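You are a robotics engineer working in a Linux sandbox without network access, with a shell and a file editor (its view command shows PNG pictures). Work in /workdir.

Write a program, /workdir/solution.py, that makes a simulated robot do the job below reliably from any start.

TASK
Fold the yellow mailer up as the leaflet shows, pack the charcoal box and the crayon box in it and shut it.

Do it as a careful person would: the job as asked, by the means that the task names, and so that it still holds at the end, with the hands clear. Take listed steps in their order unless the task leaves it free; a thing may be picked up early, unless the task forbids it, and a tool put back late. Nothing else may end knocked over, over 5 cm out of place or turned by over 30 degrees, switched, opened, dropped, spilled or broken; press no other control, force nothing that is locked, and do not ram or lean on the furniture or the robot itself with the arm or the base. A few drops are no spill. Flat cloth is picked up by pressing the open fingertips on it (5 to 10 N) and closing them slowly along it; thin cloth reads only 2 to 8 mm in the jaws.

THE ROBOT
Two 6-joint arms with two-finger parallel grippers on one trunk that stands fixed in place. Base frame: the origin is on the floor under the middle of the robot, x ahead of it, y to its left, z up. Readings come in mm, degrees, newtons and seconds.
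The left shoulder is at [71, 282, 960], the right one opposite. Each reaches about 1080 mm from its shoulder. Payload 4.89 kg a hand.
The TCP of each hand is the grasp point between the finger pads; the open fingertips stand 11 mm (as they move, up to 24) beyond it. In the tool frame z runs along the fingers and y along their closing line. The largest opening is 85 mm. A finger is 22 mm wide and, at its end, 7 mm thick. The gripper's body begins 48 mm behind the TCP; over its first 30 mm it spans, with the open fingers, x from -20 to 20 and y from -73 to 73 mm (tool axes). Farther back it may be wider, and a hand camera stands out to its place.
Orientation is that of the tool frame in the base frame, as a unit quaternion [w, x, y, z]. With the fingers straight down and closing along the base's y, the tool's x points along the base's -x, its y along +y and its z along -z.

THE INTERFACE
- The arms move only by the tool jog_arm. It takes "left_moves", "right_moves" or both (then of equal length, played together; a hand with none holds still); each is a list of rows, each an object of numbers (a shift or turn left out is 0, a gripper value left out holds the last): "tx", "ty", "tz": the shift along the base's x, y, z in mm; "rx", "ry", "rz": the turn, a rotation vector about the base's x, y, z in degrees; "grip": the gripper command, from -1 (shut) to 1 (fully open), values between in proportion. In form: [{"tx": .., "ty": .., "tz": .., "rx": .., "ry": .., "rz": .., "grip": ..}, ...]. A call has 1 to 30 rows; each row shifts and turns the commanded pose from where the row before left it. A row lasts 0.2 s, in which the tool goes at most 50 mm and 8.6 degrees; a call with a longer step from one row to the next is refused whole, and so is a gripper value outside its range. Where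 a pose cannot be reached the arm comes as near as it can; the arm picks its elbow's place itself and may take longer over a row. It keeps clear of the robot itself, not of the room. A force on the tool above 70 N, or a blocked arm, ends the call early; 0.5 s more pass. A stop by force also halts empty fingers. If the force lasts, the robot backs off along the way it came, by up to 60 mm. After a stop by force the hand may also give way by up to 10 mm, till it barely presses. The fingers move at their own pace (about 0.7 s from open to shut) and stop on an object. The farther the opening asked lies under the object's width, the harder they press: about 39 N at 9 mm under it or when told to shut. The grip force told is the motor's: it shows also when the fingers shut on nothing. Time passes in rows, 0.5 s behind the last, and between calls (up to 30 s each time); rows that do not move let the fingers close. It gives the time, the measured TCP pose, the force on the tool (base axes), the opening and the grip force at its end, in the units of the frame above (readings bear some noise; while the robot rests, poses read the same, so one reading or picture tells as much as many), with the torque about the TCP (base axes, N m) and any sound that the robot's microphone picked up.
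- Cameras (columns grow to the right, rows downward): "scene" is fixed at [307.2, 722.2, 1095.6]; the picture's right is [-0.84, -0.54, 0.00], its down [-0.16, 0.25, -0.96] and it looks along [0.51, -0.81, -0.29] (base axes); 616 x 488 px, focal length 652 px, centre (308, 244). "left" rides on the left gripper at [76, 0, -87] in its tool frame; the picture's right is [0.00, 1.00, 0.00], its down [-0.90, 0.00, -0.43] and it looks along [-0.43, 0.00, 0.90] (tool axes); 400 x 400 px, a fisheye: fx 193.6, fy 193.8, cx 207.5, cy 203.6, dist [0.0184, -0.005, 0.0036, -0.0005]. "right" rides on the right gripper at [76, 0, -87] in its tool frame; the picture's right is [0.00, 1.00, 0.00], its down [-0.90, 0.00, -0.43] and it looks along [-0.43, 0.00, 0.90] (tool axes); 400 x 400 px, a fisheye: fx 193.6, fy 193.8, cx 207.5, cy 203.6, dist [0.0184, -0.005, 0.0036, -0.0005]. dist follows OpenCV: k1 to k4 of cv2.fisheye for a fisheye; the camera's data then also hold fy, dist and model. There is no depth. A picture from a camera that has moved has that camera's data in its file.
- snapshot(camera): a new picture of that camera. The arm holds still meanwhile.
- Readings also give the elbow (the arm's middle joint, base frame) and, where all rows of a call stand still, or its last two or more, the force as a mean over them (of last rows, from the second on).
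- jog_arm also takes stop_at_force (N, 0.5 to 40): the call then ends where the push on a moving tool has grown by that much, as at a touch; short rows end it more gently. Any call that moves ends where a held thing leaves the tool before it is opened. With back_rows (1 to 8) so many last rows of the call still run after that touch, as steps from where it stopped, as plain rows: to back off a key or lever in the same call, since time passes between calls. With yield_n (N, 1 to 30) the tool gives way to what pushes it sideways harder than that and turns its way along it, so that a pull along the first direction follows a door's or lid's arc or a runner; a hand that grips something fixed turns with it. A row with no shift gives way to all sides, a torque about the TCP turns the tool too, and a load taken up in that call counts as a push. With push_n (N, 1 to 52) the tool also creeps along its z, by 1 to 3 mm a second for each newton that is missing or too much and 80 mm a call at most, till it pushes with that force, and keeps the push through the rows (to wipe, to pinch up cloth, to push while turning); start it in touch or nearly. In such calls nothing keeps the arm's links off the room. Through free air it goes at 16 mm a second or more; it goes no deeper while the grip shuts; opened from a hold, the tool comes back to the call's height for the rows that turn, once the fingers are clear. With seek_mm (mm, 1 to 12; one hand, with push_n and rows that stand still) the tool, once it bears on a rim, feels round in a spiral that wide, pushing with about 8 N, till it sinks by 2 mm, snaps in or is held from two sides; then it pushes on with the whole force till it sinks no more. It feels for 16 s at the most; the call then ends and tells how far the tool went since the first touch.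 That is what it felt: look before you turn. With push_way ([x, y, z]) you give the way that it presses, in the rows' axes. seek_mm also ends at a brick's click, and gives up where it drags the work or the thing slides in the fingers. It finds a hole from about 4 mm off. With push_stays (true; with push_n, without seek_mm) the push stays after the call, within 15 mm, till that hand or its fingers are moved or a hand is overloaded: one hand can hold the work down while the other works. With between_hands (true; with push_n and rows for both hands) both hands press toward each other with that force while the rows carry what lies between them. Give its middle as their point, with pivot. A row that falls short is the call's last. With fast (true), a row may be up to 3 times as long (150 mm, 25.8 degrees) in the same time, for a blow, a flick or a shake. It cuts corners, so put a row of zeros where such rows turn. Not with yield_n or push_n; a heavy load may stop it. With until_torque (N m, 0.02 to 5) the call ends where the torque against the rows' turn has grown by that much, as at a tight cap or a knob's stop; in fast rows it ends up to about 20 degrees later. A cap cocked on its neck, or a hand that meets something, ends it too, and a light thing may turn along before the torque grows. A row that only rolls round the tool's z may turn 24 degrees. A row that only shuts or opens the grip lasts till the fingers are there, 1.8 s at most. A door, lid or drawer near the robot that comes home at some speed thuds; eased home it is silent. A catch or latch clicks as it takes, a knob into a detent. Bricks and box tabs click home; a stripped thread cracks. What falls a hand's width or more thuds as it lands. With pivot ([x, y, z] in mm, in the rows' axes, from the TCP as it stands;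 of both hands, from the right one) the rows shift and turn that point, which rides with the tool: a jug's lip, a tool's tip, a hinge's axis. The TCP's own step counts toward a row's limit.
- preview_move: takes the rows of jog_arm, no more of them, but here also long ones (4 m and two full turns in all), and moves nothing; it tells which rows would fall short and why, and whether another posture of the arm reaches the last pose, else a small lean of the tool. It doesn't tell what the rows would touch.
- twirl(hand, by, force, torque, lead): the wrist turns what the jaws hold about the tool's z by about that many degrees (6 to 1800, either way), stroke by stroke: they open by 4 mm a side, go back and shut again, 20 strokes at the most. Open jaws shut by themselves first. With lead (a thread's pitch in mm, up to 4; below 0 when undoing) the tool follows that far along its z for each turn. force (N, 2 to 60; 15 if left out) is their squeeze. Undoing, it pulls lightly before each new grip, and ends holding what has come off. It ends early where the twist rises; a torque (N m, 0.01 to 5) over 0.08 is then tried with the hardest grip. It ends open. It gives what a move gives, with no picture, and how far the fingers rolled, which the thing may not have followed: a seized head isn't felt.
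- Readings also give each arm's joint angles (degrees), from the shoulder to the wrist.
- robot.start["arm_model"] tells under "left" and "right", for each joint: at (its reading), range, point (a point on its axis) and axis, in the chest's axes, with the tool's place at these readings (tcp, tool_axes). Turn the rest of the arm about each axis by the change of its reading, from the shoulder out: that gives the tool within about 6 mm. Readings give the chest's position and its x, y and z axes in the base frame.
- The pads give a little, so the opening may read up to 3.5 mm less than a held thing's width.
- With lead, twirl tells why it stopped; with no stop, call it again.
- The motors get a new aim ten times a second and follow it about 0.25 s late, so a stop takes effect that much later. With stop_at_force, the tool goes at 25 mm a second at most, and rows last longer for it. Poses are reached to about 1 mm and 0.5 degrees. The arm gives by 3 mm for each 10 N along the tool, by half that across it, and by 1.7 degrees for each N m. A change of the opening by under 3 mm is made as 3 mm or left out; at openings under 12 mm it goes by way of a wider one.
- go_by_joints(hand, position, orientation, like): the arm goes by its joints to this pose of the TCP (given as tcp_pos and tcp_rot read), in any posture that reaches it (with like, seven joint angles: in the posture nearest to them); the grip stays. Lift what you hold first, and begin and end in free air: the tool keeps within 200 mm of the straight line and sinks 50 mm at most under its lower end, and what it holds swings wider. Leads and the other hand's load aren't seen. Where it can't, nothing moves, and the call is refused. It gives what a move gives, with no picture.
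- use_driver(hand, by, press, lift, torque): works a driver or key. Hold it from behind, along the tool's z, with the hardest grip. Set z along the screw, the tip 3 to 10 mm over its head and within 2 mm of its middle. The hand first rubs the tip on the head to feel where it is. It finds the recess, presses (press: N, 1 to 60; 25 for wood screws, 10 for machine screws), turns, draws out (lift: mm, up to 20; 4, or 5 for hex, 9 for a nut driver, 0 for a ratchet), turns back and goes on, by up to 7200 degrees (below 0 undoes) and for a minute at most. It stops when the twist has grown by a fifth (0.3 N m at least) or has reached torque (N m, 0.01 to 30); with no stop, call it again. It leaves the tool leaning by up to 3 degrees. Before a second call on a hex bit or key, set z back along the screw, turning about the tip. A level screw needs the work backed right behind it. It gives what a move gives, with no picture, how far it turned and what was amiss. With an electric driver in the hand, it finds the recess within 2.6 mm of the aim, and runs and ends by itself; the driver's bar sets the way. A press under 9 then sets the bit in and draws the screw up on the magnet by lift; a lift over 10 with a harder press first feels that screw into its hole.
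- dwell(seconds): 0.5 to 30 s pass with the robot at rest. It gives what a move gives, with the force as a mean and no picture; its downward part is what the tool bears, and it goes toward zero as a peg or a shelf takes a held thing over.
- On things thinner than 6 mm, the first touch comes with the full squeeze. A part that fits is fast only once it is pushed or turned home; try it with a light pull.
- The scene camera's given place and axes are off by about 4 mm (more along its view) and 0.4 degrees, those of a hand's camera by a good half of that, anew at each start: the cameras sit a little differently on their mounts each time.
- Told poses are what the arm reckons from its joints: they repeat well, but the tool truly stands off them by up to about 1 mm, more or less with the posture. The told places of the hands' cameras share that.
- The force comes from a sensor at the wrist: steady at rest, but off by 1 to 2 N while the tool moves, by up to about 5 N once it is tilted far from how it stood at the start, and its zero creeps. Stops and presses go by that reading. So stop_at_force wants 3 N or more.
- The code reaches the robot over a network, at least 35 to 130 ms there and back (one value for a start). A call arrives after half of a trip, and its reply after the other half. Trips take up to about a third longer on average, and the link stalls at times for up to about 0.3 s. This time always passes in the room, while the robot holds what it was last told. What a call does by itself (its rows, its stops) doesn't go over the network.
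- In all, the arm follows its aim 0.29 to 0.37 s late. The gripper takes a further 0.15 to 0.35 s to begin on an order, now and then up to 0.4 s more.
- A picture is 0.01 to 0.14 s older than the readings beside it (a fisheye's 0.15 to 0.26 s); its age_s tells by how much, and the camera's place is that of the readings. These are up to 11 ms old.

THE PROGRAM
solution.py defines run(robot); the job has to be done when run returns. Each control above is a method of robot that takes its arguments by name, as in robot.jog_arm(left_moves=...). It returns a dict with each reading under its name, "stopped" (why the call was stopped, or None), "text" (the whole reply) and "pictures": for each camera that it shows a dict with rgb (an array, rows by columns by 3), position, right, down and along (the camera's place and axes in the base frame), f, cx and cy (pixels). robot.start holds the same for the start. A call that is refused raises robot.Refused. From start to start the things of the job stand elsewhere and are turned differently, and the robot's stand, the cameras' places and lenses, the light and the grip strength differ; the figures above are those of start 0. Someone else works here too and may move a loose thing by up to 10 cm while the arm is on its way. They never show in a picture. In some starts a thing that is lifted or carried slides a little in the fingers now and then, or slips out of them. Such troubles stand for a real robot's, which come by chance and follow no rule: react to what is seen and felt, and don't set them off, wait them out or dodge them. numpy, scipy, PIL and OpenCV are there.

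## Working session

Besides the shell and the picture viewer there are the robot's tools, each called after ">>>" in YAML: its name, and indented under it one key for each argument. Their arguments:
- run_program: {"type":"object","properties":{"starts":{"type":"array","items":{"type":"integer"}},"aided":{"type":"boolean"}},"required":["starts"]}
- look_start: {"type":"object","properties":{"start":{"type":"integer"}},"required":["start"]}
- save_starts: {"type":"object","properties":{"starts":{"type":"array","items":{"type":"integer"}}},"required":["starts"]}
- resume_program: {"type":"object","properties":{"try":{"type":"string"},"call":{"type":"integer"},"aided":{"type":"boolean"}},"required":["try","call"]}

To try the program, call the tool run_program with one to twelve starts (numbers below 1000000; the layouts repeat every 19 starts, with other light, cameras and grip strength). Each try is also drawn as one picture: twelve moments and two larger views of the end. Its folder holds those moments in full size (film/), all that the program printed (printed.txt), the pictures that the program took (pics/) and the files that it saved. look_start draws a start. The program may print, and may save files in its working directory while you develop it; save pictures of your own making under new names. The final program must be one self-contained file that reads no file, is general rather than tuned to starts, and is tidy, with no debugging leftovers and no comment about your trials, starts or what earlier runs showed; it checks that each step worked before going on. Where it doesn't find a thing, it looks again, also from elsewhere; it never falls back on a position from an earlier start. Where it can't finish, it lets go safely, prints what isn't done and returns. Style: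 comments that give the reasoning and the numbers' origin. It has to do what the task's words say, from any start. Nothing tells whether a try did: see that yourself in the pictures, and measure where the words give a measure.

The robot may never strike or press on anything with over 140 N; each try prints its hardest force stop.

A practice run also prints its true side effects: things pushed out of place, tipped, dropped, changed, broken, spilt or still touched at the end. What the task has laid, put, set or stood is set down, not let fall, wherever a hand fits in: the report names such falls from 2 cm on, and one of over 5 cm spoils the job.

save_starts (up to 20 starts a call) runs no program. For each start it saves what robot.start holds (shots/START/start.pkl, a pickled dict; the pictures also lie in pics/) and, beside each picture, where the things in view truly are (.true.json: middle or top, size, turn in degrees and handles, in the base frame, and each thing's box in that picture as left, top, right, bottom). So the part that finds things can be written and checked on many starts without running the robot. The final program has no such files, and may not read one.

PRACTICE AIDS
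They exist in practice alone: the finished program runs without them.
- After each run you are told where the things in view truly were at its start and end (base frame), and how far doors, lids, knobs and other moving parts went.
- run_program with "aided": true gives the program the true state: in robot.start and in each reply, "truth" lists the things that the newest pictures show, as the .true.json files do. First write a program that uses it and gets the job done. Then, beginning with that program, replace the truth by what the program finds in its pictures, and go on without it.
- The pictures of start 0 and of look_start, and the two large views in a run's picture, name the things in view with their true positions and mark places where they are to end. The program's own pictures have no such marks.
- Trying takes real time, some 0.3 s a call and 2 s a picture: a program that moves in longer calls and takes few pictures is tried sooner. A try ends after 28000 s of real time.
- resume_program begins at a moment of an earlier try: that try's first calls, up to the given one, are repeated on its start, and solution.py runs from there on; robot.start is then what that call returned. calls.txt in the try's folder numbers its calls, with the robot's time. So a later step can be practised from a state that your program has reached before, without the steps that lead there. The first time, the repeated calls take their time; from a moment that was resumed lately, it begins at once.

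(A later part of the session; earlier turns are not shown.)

>>> run_program:
  starts: [2000,2001,2002,2003,2004,2005,2006,2007,2008,2009,2010,2011]

```text
start 2000: the program ran to its end; ended at 1025 s after 442 calls; force stops 0; side effects: none; picture: runs/051_start2000/film.png
truly, at the start (base frame, mm): yellow mailer middle [698.0, 84.0, 741.0], turned 121.0 degrees; charcoal box middle [834.0, 260.0, 748.0], turned -156.0 degrees; yellow mailer inside top [694.0, 82.0, 743.0], turned 121.0 degrees; crayon box middle [720.0, -353.0, 748.0], turned 138.0 degrees; yellow mailer right inner wall middle [599.0, 245.0, 741.0], turned to 0.0 degrees (shut 90.0, open 0.0); yellow mailer right wall top middle [617.0, 216.0, 741.0], turned to 0.0 degrees (shut 90.0, open 0.0); yellow mailer right back ear middle [569.0, 135.0, 741.0], turned to 0.0 degrees (shut 90.0, open 0.0); yellow mailer left lid wing middle [608.0, -91.0, 741.0], turned to 0.0 degrees (shut 90.0, open 0.0); yellow mailer right outer wall middle [634.0, 187.0, 741.0], turned to -0.0 degrees (shut 90.0, open 0.0); yellow mailer right lid wing middle [501.0, 83.0, 741.0], turned to 0.0 degrees (shut 90.0, open 0.0); yellow mailer tuck flap middle [487.0, -45.0, 741.0], turned to -0.0 degrees (shut 90.0, open 0.0); yellow mailer right front ear middle [711.0, 222.0, 741.0], turned to -0.0 degrees (shut 90.0, open 0.0); yellow mailer left back ear middle [685.0, -55.0, 741.0], turned to 0.0 degrees (shut 90.0, open 0.0); yellow mailer lid middle [555.0, -4.0, 741.0], turned to -0.0 degrees (shut 90.0, open 0.0); yellow mailer back wall middle [625.0, 39.0, 741.0], turned to -0.0 degrees (shut 90.0, open 0.0); yellow mailer left inner wall middle [796.0, -77.0, 741.0], turned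 to 0.0 degrees (shut 90.0, open 0.0)
truly, at the end (base frame, mm): yellow mailer middle [660.0, 3.0, 741.0], turned -90.0 degrees; yellow mailer right wall top middle [660.0, -85.0, 803.0], turned to 81.2 degrees (shut 90.0, open 0.0); yellow mailer left wall top middle [659.0, 90.0, 803.0], turned to 80.1 degrees (shut 90.0, open 0.0); yellow mailer right outer wall middle [660.0, -88.0, 772.0], turned to 89.6 degrees (shut 90.0, open 0.0); yellow mailer left outer wall middle [659.0, 94.0, 772.0], turned to 89.6 degrees (shut 90.0, open 0.0); yellow mailer right inner wall middle [660.0, -81.0, 774.0], turned to 98.0 degrees (shut 90.0, open 0.0); yellow mailer left inner wall middle [659.0, 87.0, 774.0], turned to 99.1 degrees (shut 90.0, open 0.0); yellow mailer lid middle [660.0, 3.0, 800.0], turned to 91.4 degrees (shut 90.0, open 0.0); yellow mailer front wall middle [605.0, 2.0, 772.0], turned to 89.2 degrees (shut 90.0, open 0.0); leaflet middle [1064.0, -8.0, 873.0], turned -88.0 degrees
truly, parts that move: yellow mailer right inner wall turns from 90 (shut) to 0 (open) degrees: 0 at the start, 0 to 99.4 on the way, 98 at the end; yellow mailer right wall top turns from 90 (shut) to 0 (open) degrees: 0 at the start, -1.1 to 99.1 on the way, 81.2 at the end; yellow mailer right back ear turns from 90 (shut) to 0 (open) degrees: 0 at the start, -10.9 to 153.6 on the way, 89.5 at the end; yellow mailer left lid wing turns from 90 (shut) to 0 (open) degrees: 0 at the start, 0 to 165.5 on the way, 96 at the end; yellow mailer right outer wall turns from 90 (shut) to 0 (open) degrees: -0 at the start, -0 to 90.4 on the way, 89.6 at the end; yellow mailer right lid wing turns from 90 (shut) to 0 (open) degrees: 0 at the start, -19.4 to 170.5 on the way, 99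 at the end; yellow mailer tuck flap turns from 90 (shut) to 0 (open) degrees: -0 at the start, -0.2 to 112 on the way, 88.2 at the end; yellow mailer right front ear turns from 90 (shut) to 0 (open) degrees: -0 at the start, -17.3 to 148.2 on the way, 89.5 at the end
While trying to pack the crayon box: stopped in row 6 (right hand): the held thing left the tool; the commanded pose is now the measured one
The mailer is folded, packed and shut.

start 2001: the program ran to its end; ended at 832 s after 365 calls; force stops 0; side effects: none; picture: runs/051_start2001/film.png
truly, at the start (base frame, mm): yellow mailer middle [707.0, 52.0, 741.0], turned -61.0 degrees; charcoal box middle [688.0, 355.0, 748.0], turned -108.0 degrees; yellow mailer inside top [710.0, 54.0, 743.0], turned -61.0 degrees; crayon box middle [789.0, -286.0, 748.0], turned 171.0 degrees; yellow mailer right front ear middle [689.0, -86.0, 741.0], turned to -0.0 degrees (shut 90.0, open 0.0); yellow mailer right inner wall middle [799.0, -112.0, 741.0], turned to 0.0 degrees (shut 90.0, open 0.0); yellow mailer left inner wall middle [614.0, 216.0, 741.0], turned to 0.0 degrees (shut 90.0, open 0.0); yellow mailer right wall top middle [783.0, -83.0, 741.0], turned to 0.0 degrees (shut 90.0, open 0.0); yellow mailer left wall top middle [630.0, 187.0, 741.0], turned to 0.0 degrees (shut 90.0, open 0.0); yellow mailer right outer wall middle [766.0, -54.0, 741.0], turned to -0.0 degrees (shut 90.0, open 0.0); yellow mailer left outer wall middle [647.0, 158.0, 741.0], turned to -0.0 degrees (shut 90.0, open 0.0); yellow mailer left back ear middle [724.0, 190.0, 741.0], turned to 0.0 degrees (shut 90.0, open 0.0); yellow mailer front wall middle [633.0, 11.0, 741.0], turned to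 0.0 degrees (shut 90.0, open 0.0); yellow mailer left lid wing middle [803.0, 223.0, 741.0], turned to 0.0 degrees (shut 90.0, open 0.0); yellow mailer left front ear middle [580.0, 108.0, 741.0], turned to -0.0 degrees (shut 90.0, open 0.0); yellow mailer right back ear middle [834.0, -4.0, 741.0], turned to 0.0 degrees (shut 90.0, open 0.0)
truly, at the end (base frame, mm): yellow mailer right wall top middle [664.0, -89.0, 803.0], turned to 80.0 degrees (shut 90.0, open 0.0); yellow mailer left wall top middle [653.0, 86.0, 803.0], turned to 82.8 degrees (shut 90.0, open 0.0); yellow mailer right outer wall middle [664.0, -93.0, 772.0], turned to 89.6 degrees (shut 90.0, open 0.0); yellow mailer left outer wall middle [653.0, 89.0, 772.0], turned to 89.6 degrees (shut 90.0, open 0.0); yellow mailer right inner wall middle [664.0, -86.0, 774.0], turned to 99.2 degrees (shut 90.0, open 0.0); yellow mailer right lid wing middle [664.0, -78.0, 778.0], turned to 97.8 degrees (shut 90.0, open 0.0); yellow mailer left inner wall middle [653.0, 82.0, 773.0], turned to 96.4 degrees (shut 90.0, open 0.0); yellow mailer lid middle [659.0, -2.0, 800.0], turned to 91.3 degrees (shut 90.0, open 0.0); yellow mailer front wall middle [604.0, -5.0, 772.0], turned to 89.2 degrees (shut 90.0, open 0.0)
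truly, parts that move: yellow mailer right front ear turns from 90 (shut) to 0 (open) degrees: -0 at the start, -9.2 to 151.7 on the way, 89.5 at the end; yellow mailer right inner wall turns from 90 (shut) to 0 (open) degrees: 0 at the start, 0 to 107.7 on the way, 99.2 at the end; yellow mailer left inner wall turns from 90 (shut) to 0 (open) degrees: 0 at the start, 0 to 110.6 on the way, 96.4 at the end; yellow mailer right wall top turns from 90 (shut) to 0 (open) degrees: 0 at the start, -1 to 98.9 on the way, 80 at the end; yellow mailer left wall top turns from 90 (shut) to 0 (open) degrees: 0 at the start, -1 to 84.2 on the way, 82.8 at the end; yellow mailer right outer wall turns from 90 (shut) to 0 (open) degrees: -0 at the start, -0 to 90.4 on the way, 89.6 at the end; yellow mailer left outer wall turns from 90 (shut) to 0 (open) degrees: -0 at the start, -0 to 91.9 on the way, 89.6 at the end; yellow mailer left back ear turns from 90 (shut) to 0 (open) degrees: 0 at the start, -0.8 to 155 on the way, 89.5 at the end
The mailer is folded, packed and shut.

start 2002: the program ran to its end; ended at 834 s after 355 calls; force stops 0; side effects: none; picture: runs/051_start2002/film.png
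truly, at the start (base frame, mm): yellow mailer middle [631.0, 43.0, 741.0], turned -92.0 degrees; charcoal box middle [793.0, 324.0, 748.0], turned -100.0 degrees; yellow mailer inside top [635.0, 43.0, 743.0], turned -92.0 degrees; crayon box middle [793.0, -208.0, 748.0], turned 114.0 degrees
truly, at the end (base frame, mm): yellow mailer right wall top middle [658.0, -83.0, 803.0], turned to 80.0 degrees (shut 90.0, open 0.0); yellow mailer left wall top middle [654.0, 92.0, 803.0], turned to 83.9 degrees (shut 90.0, open 0.0); yellow mailer right outer wall middle [658.0, -86.0, 772.0], turned to 89.6 degrees (shut 90.0, open 0.0); yellow mailer left outer wall middle [654.0, 96.0, 772.0], turned to 89.6 degrees (shut 90.0, open 0.0); yellow mailer right inner wall middle [658.0, -79.0, 774.0], turned to 99.3 degrees (shut 90.0, open 0.0); yellow mailer right lid wing middle [659.0, -71.0, 778.0], turned to 98.9 degrees (shut 90.0, open 0.0); yellow mailer left inner wall middle [654.0, 88.0, 773.0], turned to 95.4 degrees (shut 90.0, open 0.0); yellow mailer lid middle [656.0, 5.0, 800.0], turned to 91.3 degrees (shut 90.0, open 0.0); yellow mailer front wall middle [602.0, 3.0, 772.0], turned to 89.2 degrees (shut 90.0, open 0.0); leaflet middle [1064.0, 66.0, 873.0], turned -89.0 degrees
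truly, parts that move: yellow mailer left inner wall turns from 90 (shut) to 0 (open) degrees: 0 at the start, 0 to 110.7 on the way, 95.4 at the end; yellow mailer left wall top turns from 90 (shut) to 0 (open) degrees: 0 at the start, -0.6 to 85.2 on the way, 83.9 at the end; yellow mailer left back ear turns from 90 (shut) to 0 (open) degrees: 0 at the start, -0.9 to 154.1 on the way, 89.5 at the end; yellow mailer left outer wall turns from 90 (shut) to 0 (open) degrees: -0 at the start, -0 to 91.4 on the way, 89.6 at the end; yellow mailer left lid wing turns from 90 (shut) to 0 (open) degrees: 0 at the start, 0 to 168.4 on the way, 97.7 at the end; yellow mailer left front ear turns from 90 (shut) to 0 (open) degrees: -0 at the start, -8.2 to 151.4 on the way, 89.5 at the end; yellow mailer back wall turns from 90 (shut) to 0 (open) degrees: -0 at the start, -0 to 140.4 on the way, 91.2 at the end; yellow mailer lid turns from 90 (shut) to 0 (open) degrees: -0 at the start, -20.6 to 91.3 on the way, 91.3 at the end
The mailer is folded, packed and shut.

start 2003: the program ran to its end; ended at 858 s after 370 calls; force stops 0; side effects: none; picture: runs/051_start2003/film.png
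truly, at the start (base frame, mm): yellow mailer middle [677.0, 42.0, 741.0], turned -151.0 degrees; charcoal box middle [763.0, 326.0, 748.0], turned 3.0 degrees; yellow mailer inside top [679.0, 38.0, 743.0], turned -151.0 degrees; crayon box middle [736.0, -369.0, 748.0], turned -155.0 degrees; yellow mailer right lid wing middle [668.0, -154.0, 741.0], turned to 0.0 degrees (shut 90.0, open 0.0); yellow mailer right back ear middle [619.0, -85.0, 741.0], turned to 0.0 degrees (shut 90.0, open 0.0); yellow mailer lid middle [757.0, -106.0, 741.0], turned to -0.0 degrees (shut 90.0, open 0.0); yellow mailer tuck flap middle [795.0, -175.0, 741.0], turned to -0.0 degrees (shut 90.0, open 0.0); yellow mailer right wall top middle [541.0, -33.0, 741.0], turned to -0.0 degrees (shut 90.0, open 0.0); yellow mailer back wall middle [717.0, -33.0, 741.0], turned to -0.0 degrees (shut 90.0, open 0.0); yellow mailer right outer wall middle [570.0, -16.0, 741.0], turned to -0.0 degrees (shut 90.0, open 0.0); yellow mailer right inner wall middle [511.0, -48.0, 741.0], turned to -0.0 degrees (shut 90.0, open 0.0); yellow mailer left front ear middle [735.0, 168.0, 741.0], turned to -0.0 degrees (shut 90.0, open 0.0); yellow mailer front wall middle [637.0, 116.0, 741.0], turned to 0.0 degrees (shut 90.0, open 0.0); yellow mailer left lid wing middle [847.0, -57.0, 741.0], turned to 0.0 degrees (shut 90.0, open 0.0); yellow mailer right front ear middle [540.0, 62.0, 741.0], turned to -0.0 degrees (shut 90.0, open 0.0)
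truly, at the end (base frame, mm): yellow mailer right wall top middle [655.0, -87.0, 803.0], turned to 80.3 degrees (shut 90.0, open 0.0); yellow mailer left wall top middle [649.0, 88.0, 803.0], turned to 79.5 degrees (shut 90.0, open 0.0); yellow mailer right outer wall middle [655.0, -90.0, 772.0], turned to 89.6 degrees (shut 90.0, open 0.0); yellow mailer left outer wall middle [649.0, 92.0, 772.0], turned to 89.6 degrees (shut 90.0, open 0.0); yellow mailer right inner wall middle [655.0, -83.0, 774.0], turned to 99.0 degrees (shut 90.0, open 0.0); yellow mailer left inner wall middle [649.0, 84.0, 774.0], turned to 99.7 degrees (shut 90.0, open 0.0); yellow mailer lid middle [653.0, 1.0, 800.0], turned to 91.3 degrees (shut 90.0, open 0.0); yellow mailer front wall middle [598.0, -1.0, 772.0], turned to 89.2 degrees (shut 90.0, open 0.0); leaflet middle [1044.0, 136.0, 873.0], turned -93.0 degrees
truly, parts that move: yellow mailer right lid wing turns from 90 (shut) to 0 (open) degrees: 0 at the start, -20.2 to 167.9 on the way, 97.7 at the end; yellow mailer right back ear turns from 90 (shut) to 0 (open) degrees: 0 at the start, -10.8 to 152.3 on the way, 89.5 at the end; yellow mailer lid turns from 90 (shut) to 0 (open) degrees: -0 at the start, -20.1 to 91.3 on the way, 91.3 at the end; yellow mailer tuck flap turns from 90 (shut) to 0 (open) degrees: -0 at the start, -0.2 to 114.3 on the way, 88.3 at the end; yellow mailer right wall top turns from 90 (shut) to 0 (open) degrees: -0 at the start, -0 to 98.9 on the way, 80.3 at the end; yellow mailer back wall turns from 90 (shut) to 0 (open) degrees: -0 at the start, -0 to 140.6 on the way, 91.2 at the end; yellow mailer right outer wall turns from 90 (shut) to 0 (open) degrees: -0 at the start, -0 to 90.4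 on the way, 89.6 at the end; yellow mailer right inner wall turns from 90 (shut) to 0 (open) degrees: -0 at the start, -0 to 108.5 on the way, 99 at the end
The mailer is folded, packed and shut.

start 2004: the program ran to its end; ended at 861 s after 375 calls; force stops 0; side effects: none; picture: runs/051_start2004/film.png
truly, at the start (base frame, mm): yellow mailer middle [691.0, 82.0, 741.0], turned -127.0 degrees; charcoal box middle [671.0, 371.0, 748.0], turned -43.0 degrees; yellow mailer inside top [694.0, 79.0, 743.0], turned -127.0 degrees; crayon box middle [781.0, -293.0, 748.0], turned 105.0 degrees; yellow mailer left front ear middle [691.0, 221.0, 741.0], turned to -0.0 degrees (shut 90.0, open 0.0); yellow mailer right inner wall middle [578.0, -69.0, 741.0], turned to 0.0 degrees (shut 90.0, open 0.0); yellow mailer front wall middle [624.0, 132.0, 741.0], turned to 0.0 degrees (shut 90.0, open 0.0); yellow mailer right wall top middle [598.0, -43.0, 741.0], turned to 0.0 degrees (shut 90.0, open 0.0); yellow mailer right outer wall middle [618.0, -16.0, 741.0], turned to -0.0 degrees (shut 90.0, open 0.0); yellow mailer left outer wall middle [764.0, 179.0, 741.0], turned to -0.0 degrees (shut 90.0, open 0.0); yellow mailer right back ear middle [691.0, -57.0, 741.0], turned to 0.0 degrees (shut 90.0, open 0.0); yellow mailer left wall top middle [784.0, 206.0, 741.0], turned to 0.0 degrees (shut 90.0, open 0.0); yellow mailer right front ear middle [558.0, 43.0, 741.0], turned to -0.0 degrees (shut 90.0, open 0.0); yellow mailer left inner wall middle [804.0, 233.0, 741.0], turned to 0.0 degrees (shut 90.0, open 0.0); yellow mailer right lid wing middle [764.0, -100.0, 741.0], turned to 0.0 degrees (shut 90.0, open 0.0); yellow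 mailer left back ear middle [824.0, 121.0, 741.0], turned to 0.0 degrees (shut 90.0, open 0.0)
truly, at the end (base frame, mm): yellow mailer middle [657.0, 3.0, 741.0], turned -91.0 degrees; yellow mailer right wall top middle [655.0, -85.0, 803.0], turned to 80.1 degrees (shut 90.0, open 0.0); yellow mailer left wall top middle [658.0, 91.0, 803.0], turned to 80.2 degrees (shut 90.0, open 0.0); yellow mailer right outer wall middle [655.0, -88.0, 772.0], turned to 89.6 degrees (shut 90.0, open 0.0); yellow mailer left outer wall middle [658.0, 94.0, 772.0], turned to 89.6 degrees (shut 90.0, open 0.0); yellow mailer right inner wall middle [655.0, -81.0, 774.0], turned to 99.1 degrees (shut 90.0, open 0.0); yellow mailer left inner wall middle [658.0, 87.0, 774.0], turned to 99.0 degrees (shut 90.0, open 0.0); yellow mailer lid middle [657.0, 3.0, 800.0], turned to 91.3 degrees (shut 90.0, open 0.0); yellow mailer tuck flap middle [605.0, 4.0, 771.0], turned to 88.3 degrees (shut 90.0, open 0.0); yellow mailer front wall middle [602.0, 4.0, 772.0], turned to 89.2 degrees (shut 90.0, open 0.0); leaflet middle [1062.0, 16.0, 873.0], turned -85.0 degrees
truly, parts that move: yellow mailer left front ear turns from 90 (shut) to 0 (open) degrees: -0 at the start, -9.1 to 152 on the way, 89.5 at the end; yellow mailer right inner wall turns from 90 (shut) to 0 (open) degrees: 0 at the start, 0 to 107.9 on the way, 99.1 at the end; yellow mailer front wall turns from 90 (shut) to 0 (open) degrees: 0 at the start, 0 to 139.3 on the way, 89.2 at the end; yellow mailer right wall top turns from 90 (shut) to 0 (open) degrees: 0 at the start, -0.9 to 99.8 on the way, 80.1 at the end; yellow mailer right outer wall turns from 90 (shut) to 0 (open) degrees: -0 at the start, -0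 to 90.4 on the way, 89.6 at the end; yellow mailer left outer wall turns from 90 (shut) to 0 (open) degrees: -0 at the start, -0 to 91.7 on the way, 89.6 at the end; yellow mailer right back ear turns from 90 (shut) to 0 (open) degrees: 0 at the start, -10.3 to 151.2 on the way, 89.5 at the end; yellow mailer left wall top turns from 90 (shut) to 0 (open) degrees: 0 at the start, 0 to 81.6 on the way, 80.2 at the end
The mailer is folded, packed and shut.

start 2005: the program ran to its end; ended at 902 s after 375 calls; force stops 0; side effects: none; picture: runs/051_start2005/film.png
truly, at the start (base frame, mm): yellow mailer middle [772.0, -80.0, 741.0], turned -11.0 degrees; charcoal box middle [688.0, 325.0, 748.0], turned 42.0 degrees; yellow mailer inside top [773.0, -76.0, 743.0], turned -11.0 degrees; crayon box middle [755.0, -303.0, 748.0], turned 160.0 degrees; yellow mailer left front ear middle [647.0, -139.0, 741.0], turned to -0.0 degrees (shut 90.0, open 0.0); yellow mailer front wall middle [755.0, -162.0, 741.0], turned to 0.0 degrees (shut 90.0, open 0.0); yellow mailer left wall top middle [620.0, -49.0, 741.0], turned to 0.0 degrees (shut 90.0, open 0.0); yellow mailer left outer wall middle [653.0, -56.0, 741.0], turned to -0.0 degrees (shut 90.0, open 0.0); yellow mailer left inner wall middle [587.0, -43.0, 741.0], turned to 0.0 degrees (shut 90.0, open 0.0); yellow mailer right front ear middle [865.0, -183.0, 741.0], turned to -0.0 degrees (shut 90.0, open 0.0); yellow mailer left lid wing middle [705.0, 105.0, 741.0], turned to 0.0 degrees (shut 90.0, open 0.0); yellow mailer left back ear middle [679.0, 24.0, 741.0], turned to 0.0 degrees (shut 90.0, open 0.0); yellow mailer back wall middle [789.0, 3.0, 741.0], turned to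 -0.0 degrees (shut 90.0, open 0.0); yellow mailer right outer wall middle [891.0, -104.0, 741.0], turned to -0.0 degrees (shut 90.0, open 0.0); yellow mailer right wall top middle [924.0, -111.0, 741.0], turned to 0.0 degrees (shut 90.0, open 0.0); yellow mailer tuck flap middle [821.0, 162.0, 741.0], turned to -0.0 degrees (shut 90.0, open 0.0)
truly, at the end (base frame, mm): yellow mailer right wall top middle [657.0, -86.0, 803.0], turned to 81.5 degrees (shut 90.0, open 0.0); yellow mailer left wall top middle [651.0, 90.0, 803.0], turned to 82.6 degrees (shut 90.0, open 0.0); yellow mailer right outer wall middle [657.0, -89.0, 772.0], turned to 89.6 degrees (shut 90.0, open 0.0); yellow mailer left outer wall middle [651.0, 93.0, 772.0], turned to 89.6 degrees (shut 90.0, open 0.0); yellow mailer right inner wall middle [656.0, -82.0, 774.0], turned to 97.8 degrees (shut 90.0, open 0.0); yellow mailer left inner wall middle [651.0, 86.0, 773.0], turned to 96.7 degrees (shut 90.0, open 0.0); yellow mailer right lid wing middle [657.0, -75.0, 778.0], turned to 97.0 degrees (shut 90.0, open 0.0); yellow mailer lid middle [654.0, 2.0, 800.0], turned to 91.3 degrees (shut 90.0, open 0.0); yellow mailer tuck flap middle [602.0, 0.0, 771.0], turned to 88.3 degrees (shut 90.0, open 0.0); yellow mailer front wall middle [599.0, 0.0, 772.0], turned to 89.2 degrees (shut 90.0, open 0.0)
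truly, parts that move: yellow mailer left front ear turns from 90 (shut) to 0 (open) degrees: -0 at the start, -7.5 to 156 on the way, 89.5 at the end; yellow mailer front wall turns from 90 (shut) to 0 (open) degrees: 0 at the start, 0 to 138.5 on the way, 89.2 at the end; yellow mailer left wall top turns from 90 (shut) to 0 (open) degrees: 0 at the start, -1.1 to 83.9 on the way, 82.6 at the end; yellow mailer left outer wall turns from 90 (shut) to 0 (open) degrees: -0 at the start, -0 to 92.3 on the way, 89.6 at the end; yellow mailer left inner wall turns from 90 (shut) to 0 (open) degrees: 0 at the start, 0 to 111.1 on the way, 96.7 at the end; yellow mailer right front ear turns from 90 (shut) to 0 (open) degrees: -0 at the start, -7.5 to 151.5 on the way, 89.5 at the end; yellow mailer left lid wing turns from 90 (shut) to 0 (open) degrees: 0 at the start, 0 to 167.3 on the way, 97.2 at the end; yellow mailer left back ear turns from 90 (shut) to 0 (open) degrees: 0 at the start, -0.8 to 154.1 on the way, 89.5 at the end
The mailer is folded, packed and shut.

start 2006: the program ran to its end; ended at 877 s after 387 calls; force stops 0; side effects: none; picture: runs/051_start2006/film.png
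truly, at the start (base frame, mm): yellow mailer middle [665.0, -51.0, 741.0], turned -70.0 degrees; charcoal box middle [684.0, 391.0, 748.0], turned 33.0 degrees; yellow mailer inside top [669.0, -49.0, 743.0], turned -70.0 degrees; crayon box middle [652.0, -408.0, 748.0], turned 57.0 degrees; yellow mailer right front ear middle [626.0, -184.0, 741.0], turned to -0.0 degrees (shut 90.0, open 0.0); yellow mailer front wall middle [587.0, -80.0, 741.0], turned to 0.0 degrees (shut 90.0, open 0.0); yellow mailer right wall top middle [720.0, -196.0, 741.0], turned to 0.0 degrees (shut 90.0, open 0.0); yellow mailer right outer wall middle [708.0, -164.0, 741.0], turned to -0.0 degrees (shut 90.0, open 0.0); yellow mailer left inner wall middle [600.0, 126.0, 741.0], turned to 0.0 degrees (shut 90.0, open 0.0); yellow mailer right inner wall middle [731.0, -227.0, 741.0], turned to 0.0 degrees (shut 90.0, open 0.0); yellow mailer left wall top middle [611.0, 95.0, 741.0], turned to 0.0 degrees (shut 90.0, open 0.0); yellow mailer left back ear middle [705.0, 83.0, 741.0], turned to 0.0 degrees (shut 90.0, open 0.0); yellow mailer left outer wall middle [623.0, 63.0, 741.0], turned to -0.0 degrees (shut 90.0, open 0.0); yellow mailer left lid wing middle [787.0, 103.0, 741.0], turned to 0.0 degrees (shut 90.0, open 0.0); yellow mailer left front ear middle [549.0, 25.0, 741.0], turned to -0.0 degrees (shut 90.0, open 0.0); yellow mailer right back ear middle [782.0, -126.0, 741.0], turned to 0.0 degrees (shut 90.0, open 0.0)
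truly, at the end (base frame, mm): yellow mailer right wall top middle [673.0, -89.0, 803.0], turned to 80.0 degrees (shut 90.0, open 0.0); yellow mailer left wall top middle [661.0, 86.0, 803.0], turned to 82.3 degrees (shut 90.0, open 0.0); yellow mailer right outer wall middle [673.0, -93.0, 772.0], turned to 89.6 degrees (shut 90.0, open 0.0); yellow mailer left outer wall middle [661.0, 89.0, 772.0], turned to 89.6 degrees (shut 90.0, open 0.0); yellow mailer right inner wall middle [673.0, -85.0, 774.0], turned to 99.2 degrees (shut 90.0, open 0.0); yellow mailer left inner wall middle [661.0, 82.0, 773.0], turned to 97.0 degrees (shut 90.0, open 0.0); yellow mailer lid middle [667.0, -2.0, 800.0], turned to 91.3 degrees (shut 90.0, open 0.0); yellow mailer front wall middle [613.0, -5.0, 772.0], turned to 89.2 degrees (shut 90.0, open 0.0); leaflet middle [1061.0, -12.0, 873.0], turned -100.0 degrees
truly, parts that move: yellow mailer right front ear turns from 90 (shut) to 0 (open) degrees: -0 at the start, -11.4 to 149.9 on the way, 89.5 at the end; yellow mailer front wall turns from 90 (shut) to 0 (open) degrees: 0 at the start, 0 to 140.4 on the way, 89.2 at the end; yellow mailer right wall top turns from 90 (shut) to 0 (open) degrees: 0 at the start, -1.1 to 99.1 on the way, 80 at the end; yellow mailer right outer wall turns from 90 (shut) to 0 (open) degrees: -0 at the start, -0 to 90.4 on the way, 89.6 at the end; yellow mailer left inner wall turns from 90 (shut) to 0 (open) degrees: 0 at the start, 0 to 110.6 on the way, 97 at the end; yellow mailer right inner wall turns from 90 (shut) to 0 (open) degrees: 0 at the start, 0 to 107.3 on the way, 99.2 at the end; yellow mailer left wall top turns from 90 (shut) to 0 (open) degrees: 0 at the start, -0.1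 to 86.1 on the way, 82.3 at the end; yellow mailer left back ear turns from 90 (shut) to 0 (open) degrees: 0 at the start, -0.7 to 156 on the way, 89.5 at the end
While trying to fold up the front wall: a flap could not be lifted off the table
The mailer is folded, packed and shut.

start 2007: the program ran to its end; ended at 824 s after 356 calls; force stops 0; side effects: none; picture: runs/051_start2007/film.png
truly, at the start (base frame, mm): yellow mailer middle [634.0, 36.0, 741.0], turned -97.0 degrees; charcoal box middle [817.0, 216.0, 748.0], turned -14.0 degrees; yellow mailer inside top [638.0, 35.0, 743.0], turned -97.0 degrees; crayon box middle [790.0, -199.0, 748.0], turned 34.0 degrees; yellow mailer right inner wall middle [611.0, -152.0, 741.0], turned to 0.0 degrees (shut 90.0, open 0.0); yellow mailer right wall top middle [615.0, -119.0, 741.0], turned to 0.0 degrees (shut 90.0, open 0.0); yellow mailer right outer wall middle [619.0, -85.0, 741.0], turned to -0.0 degrees (shut 90.0, open 0.0); yellow mailer right back ear middle [703.0, -85.0, 741.0], turned to 0.0 degrees (shut 90.0, open 0.0); yellow mailer right front ear middle [538.0, -64.0, 741.0], turned to -0.0 degrees (shut 90.0, open 0.0); yellow mailer left inner wall middle [658.0, 223.0, 741.0], turned to 0.0 degrees (shut 90.0, open 0.0); yellow mailer left front ear middle [566.0, 156.0, 741.0], turned to -0.0 degrees (shut 90.0, open 0.0); yellow mailer right lid wing middle [788.0, -87.0, 741.0], turned to 0.0 degrees (shut 90.0, open 0.0); yellow mailer left wall top middle [654.0, 190.0, 741.0], turned to 0.0 degrees (shut 90.0, open 0.0); yellow mailer left outer wall middle [650.0, 156.0, 741.0], turned to -0.0 degrees (shut 90.0, open 0.0); yellow mailer back wall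 middle [718.0, 25.0, 741.0], turned to -0.0 degrees (shut 90.0, open 0.0); yellow mailer front wall middle [551.0, 46.0, 741.0], turned to 0.0 degrees (shut 90.0, open 0.0)
truly, at the end (base frame, mm): yellow mailer right wall top middle [657.0, -83.0, 803.0], turned to 80.1 degrees (shut 90.0, open 0.0); yellow mailer left wall top middle [656.0, 92.0, 803.0], turned to 82.8 degrees (shut 90.0, open 0.0); yellow mailer right outer wall middle [657.0, -86.0, 772.0], turned to 89.6 degrees (shut 90.0, open 0.0); yellow mailer left outer wall middle [656.0, 96.0, 772.0], turned to 89.6 degrees (shut 90.0, open 0.0); yellow mailer right inner wall middle [657.0, -79.0, 774.0], turned to 99.1 degrees (shut 90.0, open 0.0); yellow mailer left inner wall middle [656.0, 89.0, 773.0], turned to 96.5 degrees (shut 90.0, open 0.0); yellow mailer lid middle [657.0, 5.0, 800.0], turned to 91.3 degrees (shut 90.0, open 0.0); yellow mailer front wall middle [602.0, 4.0, 772.0], turned to 89.2 degrees (shut 90.0, open 0.0)
truly, parts that move: yellow mailer right inner wall turns from 90 (shut) to 0 (open) degrees: 0 at the start, 0 to 108.9 on the way, 99.1 at the end; yellow mailer right wall top turns from 90 (shut) to 0 (open) degrees: 0 at the start, -1.1 to 99.4 on the way, 80.1 at the end; yellow mailer right outer wall turns from 90 (shut) to 0 (open) degrees: -0 at the start, -0 to 90.4 on the way, 89.6 at the end; yellow mailer right back ear turns from 90 (shut) to 0 (open) degrees: 0 at the start, -10.9 to 150.6 on the way, 89.5 at the end; yellow mailer right front ear turns from 90 (shut) to 0 (open) degrees: -0 at the start, -10 to 149.7 on the way, 89.5 at the end; yellow mailer left inner wall turns from 90 (shut) to 0 (open) degrees: 0 at the start, 0 to 111.3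 on the way, 96.5 at the end; yellow mailer left front ear turns from 90 (shut) to 0 (open) degrees: -0 at the start, -10 to 150.5 on the way, 89.5 at the end; yellow mailer right lid wing turns from 90 (shut) to 0 (open) degrees: 0 at the start, -18.8 to 166.9 on the way, 96.8 at the end
The mailer is folded, packed and shut.

start 2008: the program ran to its end; ended at 830 s after 365 calls; force stops 0; side effects: none; picture: runs/051_start2008/film.png
truly, at the start (base frame, mm): yellow mailer middle [738.0, 66.0, 741.0], turned -124.0 degrees; charcoal box middle [653.0, 277.0, 748.0], turned 35.0 degrees; yellow mailer inside top [742.0, 63.0, 743.0], turned -124.0 degrees; crayon box middle [652.0, -209.0, 748.0], turned -75.0 degrees; yellow mailer left front ear middle [732.0, 204.0, 741.0], turned to -0.0 degrees (shut 90.0, open 0.0); yellow mailer left inner wall middle [844.0, 222.0, 741.0], turned to 0.0 degrees (shut 90.0, open 0.0); yellow mailer left wall top middle [825.0, 194.0, 741.0], turned to 0.0 degrees (shut 90.0, open 0.0); yellow mailer left outer wall middle [806.0, 166.0, 741.0], turned to -0.0 degrees (shut 90.0, open 0.0); yellow mailer front wall middle [669.0, 113.0, 741.0], turned to 0.0 degrees (shut 90.0, open 0.0); yellow mailer right inner wall middle [633.0, -91.0, 741.0], turned to 0.0 degrees (shut 90.0, open 0.0); yellow mailer right wall top middle [651.0, -63.0, 741.0], turned to 0.0 degrees (shut 90.0, open 0.0); yellow mailer left back ear middle [870.0, 111.0, 741.0], turned to 0.0 degrees (shut 90.0, open 0.0); yellow mailer right outer wall middle [670.0, -35.0, 741.0], turned to -0.0 degrees (shut 90.0, open 0.0); yellow mailer right front ear middle [607.0, 20.0, 741.0], turned to -0.0 degrees (shut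 90.0, open 0.0); yellow mailer right back ear middle [745.0, -73.0, 741.0], turned to 0.0 degrees (shut 90.0, open 0.0); yellow mailer back wall middle [808.0, 18.0, 741.0], turned to -0.0 degrees (shut 90.0, open 0.0)
truly, at the end (base frame, mm): yellow mailer right wall top middle [662.0, -88.0, 803.0], turned to 80.7 degrees (shut 90.0, open 0.0); yellow mailer left wall top middle [660.0, 87.0, 803.0], turned to 80.9 degrees (shut 90.0, open 0.0); yellow mailer right outer wall middle [662.0, -92.0, 772.0], turned to 89.6 degrees (shut 90.0, open 0.0); yellow mailer left outer wall middle [660.0, 90.0, 772.0], turned to 89.6 degrees (shut 90.0, open 0.0); yellow mailer right inner wall middle [662.0, -85.0, 774.0], turned to 98.5 degrees (shut 90.0, open 0.0); yellow mailer right lid wing middle [663.0, -77.0, 778.0], turned to 97.6 degrees (shut 90.0, open 0.0); yellow mailer left inner wall middle [660.0, 83.0, 774.0], turned to 98.3 degrees (shut 90.0, open 0.0); yellow mailer lid middle [662.0, -1.0, 800.0], turned to 91.3 degrees (shut 90.0, open 0.0); yellow mailer front wall middle [607.0, -1.0, 772.0], turned to 89.2 degrees (shut 90.0, open 0.0)
truly, parts that move: yellow mailer left front ear turns from 90 (shut) to 0 (open) degrees: -0 at the start, -7.8 to 154.2 on the way, 89.5 at the end; yellow mailer left inner wall turns from 90 (shut) to 0 (open) degrees: 0 at the start, 0 to 112.7 on the way, 98.3 at the end; yellow mailer left wall top turns from 90 (shut) to 0 (open) degrees: 0 at the start, -1 to 82.3 on the way, 80.9 at the end; yellow mailer left outer wall turns from 90 (shut) to 0 (open) degrees: -0 at the start, -0 to 91.6 on the way, 89.6 at the end; yellow mailer front wall turns from 90 (shut) to 0 (open) degrees: 0 at the start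, 0 to 138.6 on the way, 89.2 at the end; yellow mailer right inner wall turns from 90 (shut) to 0 (open) degrees: 0 at the start, 0 to 100.1 on the way, 98.5 at the end; yellow mailer right wall top turns from 90 (shut) to 0 (open) degrees: 0 at the start, -1 to 99.7 on the way, 80.7 at the end; yellow mailer left back ear turns from 90 (shut) to 0 (open) degrees: 0 at the start, -0.8 to 152.6 on the way, 89.5 at the end
The mailer is folded, packed and shut.

start 2009: the program ran to its end; ended at 866 s after 364 calls; force stops 0; side effects: none; picture: runs/051_start2009/film.png
truly, at the start (base frame, mm): yellow mailer middle [696.0, 173.0, 741.0], turned -81.0 degrees; charcoal box middle [873.0, 408.0, 748.0], turned 21.0 degrees; yellow mailer inside top [700.0, 174.0, 743.0], turned -81.0 degrees; crayon box middle [829.0, -46.0, 748.0], turned 84.0 degrees; yellow mailer left front ear middle [597.0, 270.0, 741.0], turned to -0.0 degrees (shut 90.0, open 0.0); yellow mailer left inner wall middle [667.0, 359.0, 741.0], turned to 0.0 degrees (shut 90.0, open 0.0); yellow mailer left wall top middle [672.0, 326.0, 741.0], turned to 0.0 degrees (shut 90.0, open 0.0); yellow mailer left outer wall middle [677.0, 293.0, 741.0], turned to -0.0 degrees (shut 90.0, open 0.0); yellow mailer right front ear middle [632.0, 50.0, 741.0], turned to -0.0 degrees (shut 90.0, open 0.0); yellow mailer front wall middle [613.0, 160.0, 741.0], turned to 0.0 degrees (shut 90.0, open 0.0); yellow mailer right inner wall middle [726.0, -13.0, 741.0], turned to 0.0 degrees (shut 90.0, open 0.0); yellow mailer right wall top middle [720.0, 20.0, 741.0], turned to 0.0 degrees (shut 90.0, open 0.0); yellow mailer left back ear middle [761.0, 296.0, 741.0],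 turned to 0.0 degrees (shut 90.0, open 0.0); yellow mailer right outer wall middle [715.0, 53.0, 741.0], turned to -0.0 degrees (shut 90.0, open 0.0); yellow mailer back wall middle [780.0, 186.0, 741.0], turned to -0.0 degrees (shut 90.0, open 0.0); yellow mailer right back ear middle [796.0, 76.0, 741.0], turned to 0.0 degrees (shut 90.0, open 0.0)
truly, at the end (base frame, mm): yellow mailer middle [659.0, 0.0, 741.0], turned -89.0 degrees; yellow mailer right wall top middle [661.0, -88.0, 803.0], turned to 79.8 degrees (shut 90.0, open 0.0); yellow mailer left wall top middle [657.0, 88.0, 803.0], turned to 80.3 degrees (shut 90.0, open 0.0); yellow mailer right outer wall middle [661.0, -91.0, 772.0], turned to 89.6 degrees (shut 90.0, open 0.0); yellow mailer left outer wall middle [657.0, 91.0, 772.0], turned to 89.6 degrees (shut 90.0, open 0.0); yellow mailer right inner wall middle [661.0, -84.0, 774.0], turned to 99.4 degrees (shut 90.0, open 0.0); yellow mailer right lid wing middle [662.0, -76.0, 778.0], turned to 97.6 degrees (shut 90.0, open 0.0); yellow mailer left inner wall middle [657.0, 84.0, 774.0], turned to 98.9 degrees (shut 90.0, open 0.0); yellow mailer lid middle [660.0, 0.0, 800.0], turned to 91.3 degrees (shut 90.0, open 0.0); yellow mailer tuck flap middle [608.0, -1.0, 771.0], turned to 88.2 degrees (shut 90.0, open 0.0); yellow mailer front wall middle [605.0, -1.0, 772.0], turned to 89.2 degrees (shut 90.0, open 0.0); leaflet middle [1060.0, 12.0, 873.0], turned -94.0 degrees
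truly, parts that move: yellow mailer left front ear turns from 90 (shut) to 0 (open) degrees: -0 at the start, -8 to 154 on the way, 89.5 at the end; yellow mailer left inner wall turns from 90 (shut) to 0 (open) degrees: 0 at the start, 0 to 110.9 on the way, 98.9 at the end; yellow mailer left wall top turns from 90 (shut) to 0 (open) degrees: 0 at the start, -1.1 to 81.7 on the way, 80.3 at the end; yellow mailer left outer wall turns from 90 (shut) to 0 (open) degrees: -0 at the start, -0 to 92 on the way, 89.6 at the end; yellow mailer right front ear turns from 90 (shut) to 0 (open) degrees: -0 at the start, -8 to 149.9 on the way, 89.5 at the end; yellow mailer front wall turns from 90 (shut) to 0 (open) degrees: 0 at the start, 0 to 138.7 on the way, 89.2 at the end; yellow mailer right inner wall turns from 90 (shut) to 0 (open) degrees: 0 at the start, 0 to 107.8 on the way, 99.4 at the end; yellow mailer right wall top turns from 90 (shut) to 0 (open) degrees: 0 at the start, -0.9 to 98.8 on the way, 79.8 at the end
The mailer is folded, packed and shut.

start 2010: the program ran to its end; ended at 862 s after 364 calls; force stops 0; side effects: none; picture: runs/051_start2010/film.png
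truly, at the start (base frame, mm): yellow mailer middle [682.0, 83.0, 741.0], turned -95.0 degrees; charcoal box middle [848.0, 355.0, 748.0], turned 118.0 degrees; yellow mailer inside top [686.0, 82.0, 743.0], turned -95.0 degrees; crayon box middle [667.0, -207.0, 748.0], turned 8.0 degrees; yellow mailer right inner wall middle [665.0, -105.0, 741.0], turned to 0.0 degrees (shut 90.0, open 0.0); yellow mailer right wall top middle [668.0, -72.0, 741.0], turned to 0.0 degrees (shut 90.0, open 0.0); yellow mailer right front ear middle [589.0, -20.0, 741.0], turned to -0.0 degrees (shut 90.0, open 0.0); yellow mailer right outer wall middle [671.0, -38.0, 741.0], turned to -0.0 degrees (shut 90.0, open 0.0); yellow mailer left inner wall middle [700.0, 271.0, 741.0], turned to 0.0 degrees (shut 90.0, open 0.0); yellow mailer right back ear middle [755.0, -36.0, 741.0], turned to 0.0 degrees (shut 90.0, open 0.0); yellow mailer left wall top middle [697.0, 237.0, 741.0], turned to 0.0 degrees (shut 90.0, open 0.0); yellow mailer front wall middle [599.0, 91.0, 741.0], turned to 0.0 degrees (shut 90.0, open 0.0); yellow mailer left outer wall middle [694.0, 204.0, 741.0], turned to -0.0 degrees (shut 90.0, open 0.0); yellow mailer left front ear middle [610.0, 201.0, 741.0], turned to -0.0 degrees (shut 90.0, open 0.0); yellow mailer back wall middle [767.0, 75.0, 741.0], turned to -0.0 degrees (shut 90.0, open 0.0); yellow mailer left back ear middle [775.0, 186.0, 741.0], turned to 0.0 degrees (shut 90.0, open 0.0)
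truly, at the end (base frame, mm): yellow mailer right wall top middle [660.0, -88.0, 803.0], turned to 80.1 degrees (shut 90.0, open 0.0); yellow mailer left wall top middle [658.0, 88.0, 803.0], turned to 83.0 degrees (shut 90.0, open 0.0); yellow mailer right outer wall middle [660.0, -91.0, 772.0], turned to 89.6 degrees (shut 90.0, open 0.0); yellow mailer left outer wall middle [658.0, 91.0, 772.0], turned to 89.6 degrees (shut 90.0, open 0.0); yellow mailer right inner wall middle [660.0, -84.0, 774.0], turned to 99.2 degrees (shut 90.0, open 0.0); yellow mailer left inner wall middle [658.0, 84.0, 773.0], turned to 96.2 degrees (shut 90.0, open 0.0); yellow mailer lid middle [660.0, 0.0, 800.0], turned to 91.3 degrees (shut 90.0, open 0.0); yellow mailer front wall middle [605.0, -1.0, 772.0], turned to 89.2 degrees (shut 90.0, open 0.0); yellow mailer back wall middle [713.0, 1.0, 772.0], turned to 91.1 degrees (shut 90.0, open 0.0); leaflet middle [1064.0, 18.0, 873.0], turned -98.0 degrees
truly, parts that move: yellow mailer right inner wall turns from 90 (shut) to 0 (open) degrees: 0 at the start, 0 to 109.5 on the way, 99.2 at the end; yellow mailer right wall top turns from 90 (shut) to 0 (open) degrees: 0 at the start, -1.1 to 99.6 on the way, 80.1 at the end; yellow mailer right front ear turns from 90 (shut) to 0 (open) degrees: -0 at the start, -11 to 149.8 on the way, 89.5 at the end; yellow mailer right outer wall turns from 90 (shut) to 0 (open) degrees: -0 at the start, -0 to 90.4 on the way, 89.6 at the end; yellow mailer left inner wall turns from 90 (shut) to 0 (open) degrees: 0 at the start, 0 to 110.8 on the way, 96.2 at the end; yellow mailer right back ear turns from 90 (shut) to 0 (open) degrees: 0 at the start, -10.7 to 151.8 on the way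, 89.5 at the end; yellow mailer left wall top turns from 90 (shut) to 0 (open) degrees: 0 at the start, -0.6 to 84.4 on the way, 83 at the end; yellow mailer front wall turns from 90 (shut) to 0 (open) degrees: 0 at the start, 0 to 140.2 on the way, 89.2 at the end
The mailer is folded, packed and shut.

start 2011: the program ran to its end; ended at 837 s after 356 calls; force stops 0; side effects: none; picture: runs/051_start2011/film.png
truly, at the start (base frame, mm): yellow mailer middle [674.0, 23.0, 741.0], turned -91.0 degrees; charcoal box middle [793.0, 271.0, 748.0], turned 59.0 degrees; yellow mailer inside top [678.0, 23.0, 743.0], turned -91.0 degrees; crayon box middle [806.0, -187.0, 748.0], turned -43.0 degrees; yellow mailer right inner wall middle [672.0, -165.0, 741.0], turned to 0.0 degrees (shut 90.0, open 0.0); yellow mailer right wall top middle [672.0, -132.0, 741.0], turned to 0.0 degrees (shut 90.0, open 0.0); yellow mailer left inner wall middle [677.0, 212.0, 741.0], turned to 0.0 degrees (shut 90.0, open 0.0); yellow mailer right front ear middle [590.0, -87.0, 741.0], turned to -0.0 degrees (shut 90.0, open 0.0); yellow mailer right outer wall middle [673.0, -98.0, 741.0], turned to -0.0 degrees (shut 90.0, open 0.0); yellow mailer left wall top middle [676.0, 179.0, 741.0], turned to 0.0 degrees (shut 90.0, open 0.0); yellow mailer left front ear middle [593.0, 136.0, 741.0], turned to -0.0 degrees (shut 90.0, open 0.0); yellow mailer left outer wall middle [676.0, 145.0, 741.0], turned to -0.0 degrees (shut 90.0, open 0.0); yellow mailer right back ear middle [756.0, -89.0, 741.0], turned to 0.0 degrees (shut 90.0, open 0.0); yellow mailer left back ear middle [759.0, 134.0, 741.0], turned to 0.0 degrees (shut 90.0, open 0.0);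 yellow mailer front wall middle [590.0, 24.0, 741.0], turned to 0.0 degrees (shut 90.0, open 0.0); yellow mailer right lid wing middle [841.0, -81.0, 741.0], turned to 0.0 degrees (shut 90.0, open 0.0)
truly, at the end (base frame, mm): yellow mailer right wall top middle [658.0, -87.0, 803.0], turned to 80.0 degrees (shut 90.0, open 0.0); yellow mailer left wall top middle [656.0, 88.0, 803.0], turned to 85.3 degrees (shut 90.0, open 0.0); yellow mailer right outer wall middle [658.0, -90.0, 772.0], turned to 89.6 degrees (shut 90.0, open 0.0); yellow mailer left outer wall middle [656.0, 92.0, 772.0], turned to 89.6 degrees (shut 90.0, open 0.0); yellow mailer right inner wall middle [658.0, -83.0, 774.0], turned to 99.2 degrees (shut 90.0, open 0.0); yellow mailer left inner wall middle [656.0, 84.0, 773.0], turned to 94.0 degrees (shut 90.0, open 0.0); yellow mailer lid middle [657.0, 1.0, 800.0], turned to 91.3 degrees (shut 90.0, open 0.0); yellow mailer front wall middle [602.0, 0.0, 772.0], turned to 89.2 degrees (shut 90.0, open 0.0)
truly, parts that move: yellow mailer right inner wall turns from 90 (shut) to 0 (open) degrees: 0 at the start, 0 to 108.8 on the way, 99.2 at the end; yellow mailer right wall top turns from 90 (shut) to 0 (open) degrees: 0 at the start, -1.1 to 99 on the way, 80 at the end; yellow mailer left inner wall turns from 90 (shut) to 0 (open) degrees: 0 at the start, 0 to 110.3 on the way, 94 at the end; yellow mailer right front ear turns from 90 (shut) to 0 (open) degrees: -0 at the start, -9.4 to 150.9 on the way, 89.5 at the end; yellow mailer right outer wall turns from 90 (shut) to 0 (open) degrees: -0 at the start, -0 to 90.4 on the way, 89.6 at the end; yellow mailer left wall top turns from 90 (shut) to 0 (open) degrees: 0 at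 the start, -1 to 86.7 on the way, 85.3 at the end; yellow mailer left front ear turns from 90 (shut) to 0 (open) degrees: -0 at the start, -9.4 to 155.5 on the way, 89.5 at the end; yellow mailer left outer wall turns from 90 (shut) to 0 (open) degrees: -0 at the start, -0 to 91.7 on the way, 89.6 at the end
The mailer is folded, packed and shut.
```

```bash
cd /workdir && cp solution.py src_final_051.py.bak && cat dev/inside.py && python3 dev/inside.py 51 && ls runs/051_start2006 && head -c 1500 runs/051_start2006/calls.txt
```

```text
"""sheet of the last look into the open mailer, per try"""
exec(open('/workdir/dev/off.py').read())
ims=[]
for d in sorted(sum((glob.glob(f'/workdir/runs/{int(a):03d}_start*') for a in sys.argv[1:]),[])):
    c=[f for f in sorted(glob.glob(d+'/pics/*.json'),key=lambda f:int(f.split('/')[-1].split('_')[0])) if 'scene' not in f and abs(json.load(open(f))['position'][2]-(740+150+98))<14 and abs(json.load(open(f))['position'][1])<60 and int(f.split('/')[-1].split('_')[0])>250]
    if not c: print('none',d); continue
    im=np.array(Image.open(c[-1][:-5]+'.png').convert('RGB'))[95:295,100:320].copy()
    cv2.putText(im,d.split('/')[-1].replace('_start','.'),(2,14),0,.45,(255,255,255),1); ims.append(im)
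sheet(ims,6)
calls.txt
film
film.png
pics
printed.txt
solution.py
1 1.9 s jog_arm
2 4.2 s jog_arm
3 4.2 s snapshot
4 4.3 s snapshot
5 8.4 s jog_arm
6 9.9 s jog_arm
7 9.9 s snapshot
8 12.2 s jog_arm
9 13.9 s jog_arm
10 15.8 s jog_arm
11 17.6 s jog_arm
12 20.3 s jog_arm
13 22.2 s jog_arm
14 24.7 s jog_arm
15 26.0 s jog_arm
16 26.0 s snapshot
17 29.3 s jog_arm
18 30.8 s jog_arm
19 30.8 s snapshot
20 32.5 s jog_arm
21 34.2 s jog_arm
22 36.0 s jog_arm
23 37.9 s jog_arm
24 40.0 s jog_arm
25 41.9 s jog_arm
26 44.4 s jog_arm
27 45.6 s jog_arm
28 45.7 s snapshot
29 48.5 s jog_arm
30 50.8 s jog_arm
31 50.8 s snapshot
32 50.9 s snapshot
33 53.8 s jog_arm
34 55.5 s jog_arm
35 58.4 s jog_arm
36 59.8 s jog_arm
37 62.1 s jog_arm
38 64.4 s jog_arm
39 64.4 s snapshot
40 64.5 s snapshot
41 67.2 s jog_arm
42 68.9 s jog_arm
43 71.8 s jog_arm
44 73.3 s jog_arm
45 75.5 s jog_arm
46 77.8 s jog_arm
47 77.9 s snapshot
48 77.9 s snapshot
49 78.4 s snapshot
50 78.5 s snapshot
51 82.3 s jog_arm
52 82.3 s snapshot
53 85.6 s jog_arm
54 85.7 s snapshot
55 88.8 s jog_arm
56 88.8 s snapshot
57 92.1 s jog_arm
58 92.1 s snapshot
59 95.4 s jog_arm
60 95.5 s snapshot
61 98.7 s jog_arm
62 98.8 s snapshot
63 101.9 s jog_arm
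64 101.9 s snapshot
65 105.2 s jog_arm
66 105.2 s snapshot
67 109.2 s jog_arm
68 111.9 s jog_arm
69 115.6 s jog_arm
70 117.5 s jog_arm
71 118.8 s jog_arm
72 121.8 s jog_arm
73 125.3 s jog_arm
74 126.4 s jog_arm
75 128.4 s jog_arm
76 132.4 s jog_arm
77 133.9 s jog_arm
78 135.0 s jog_arm
79 139.3 s jog_arm
80 141.9 s jog_arm
81 147.0 s jog_arm
82 151.5 s jog_ar
```

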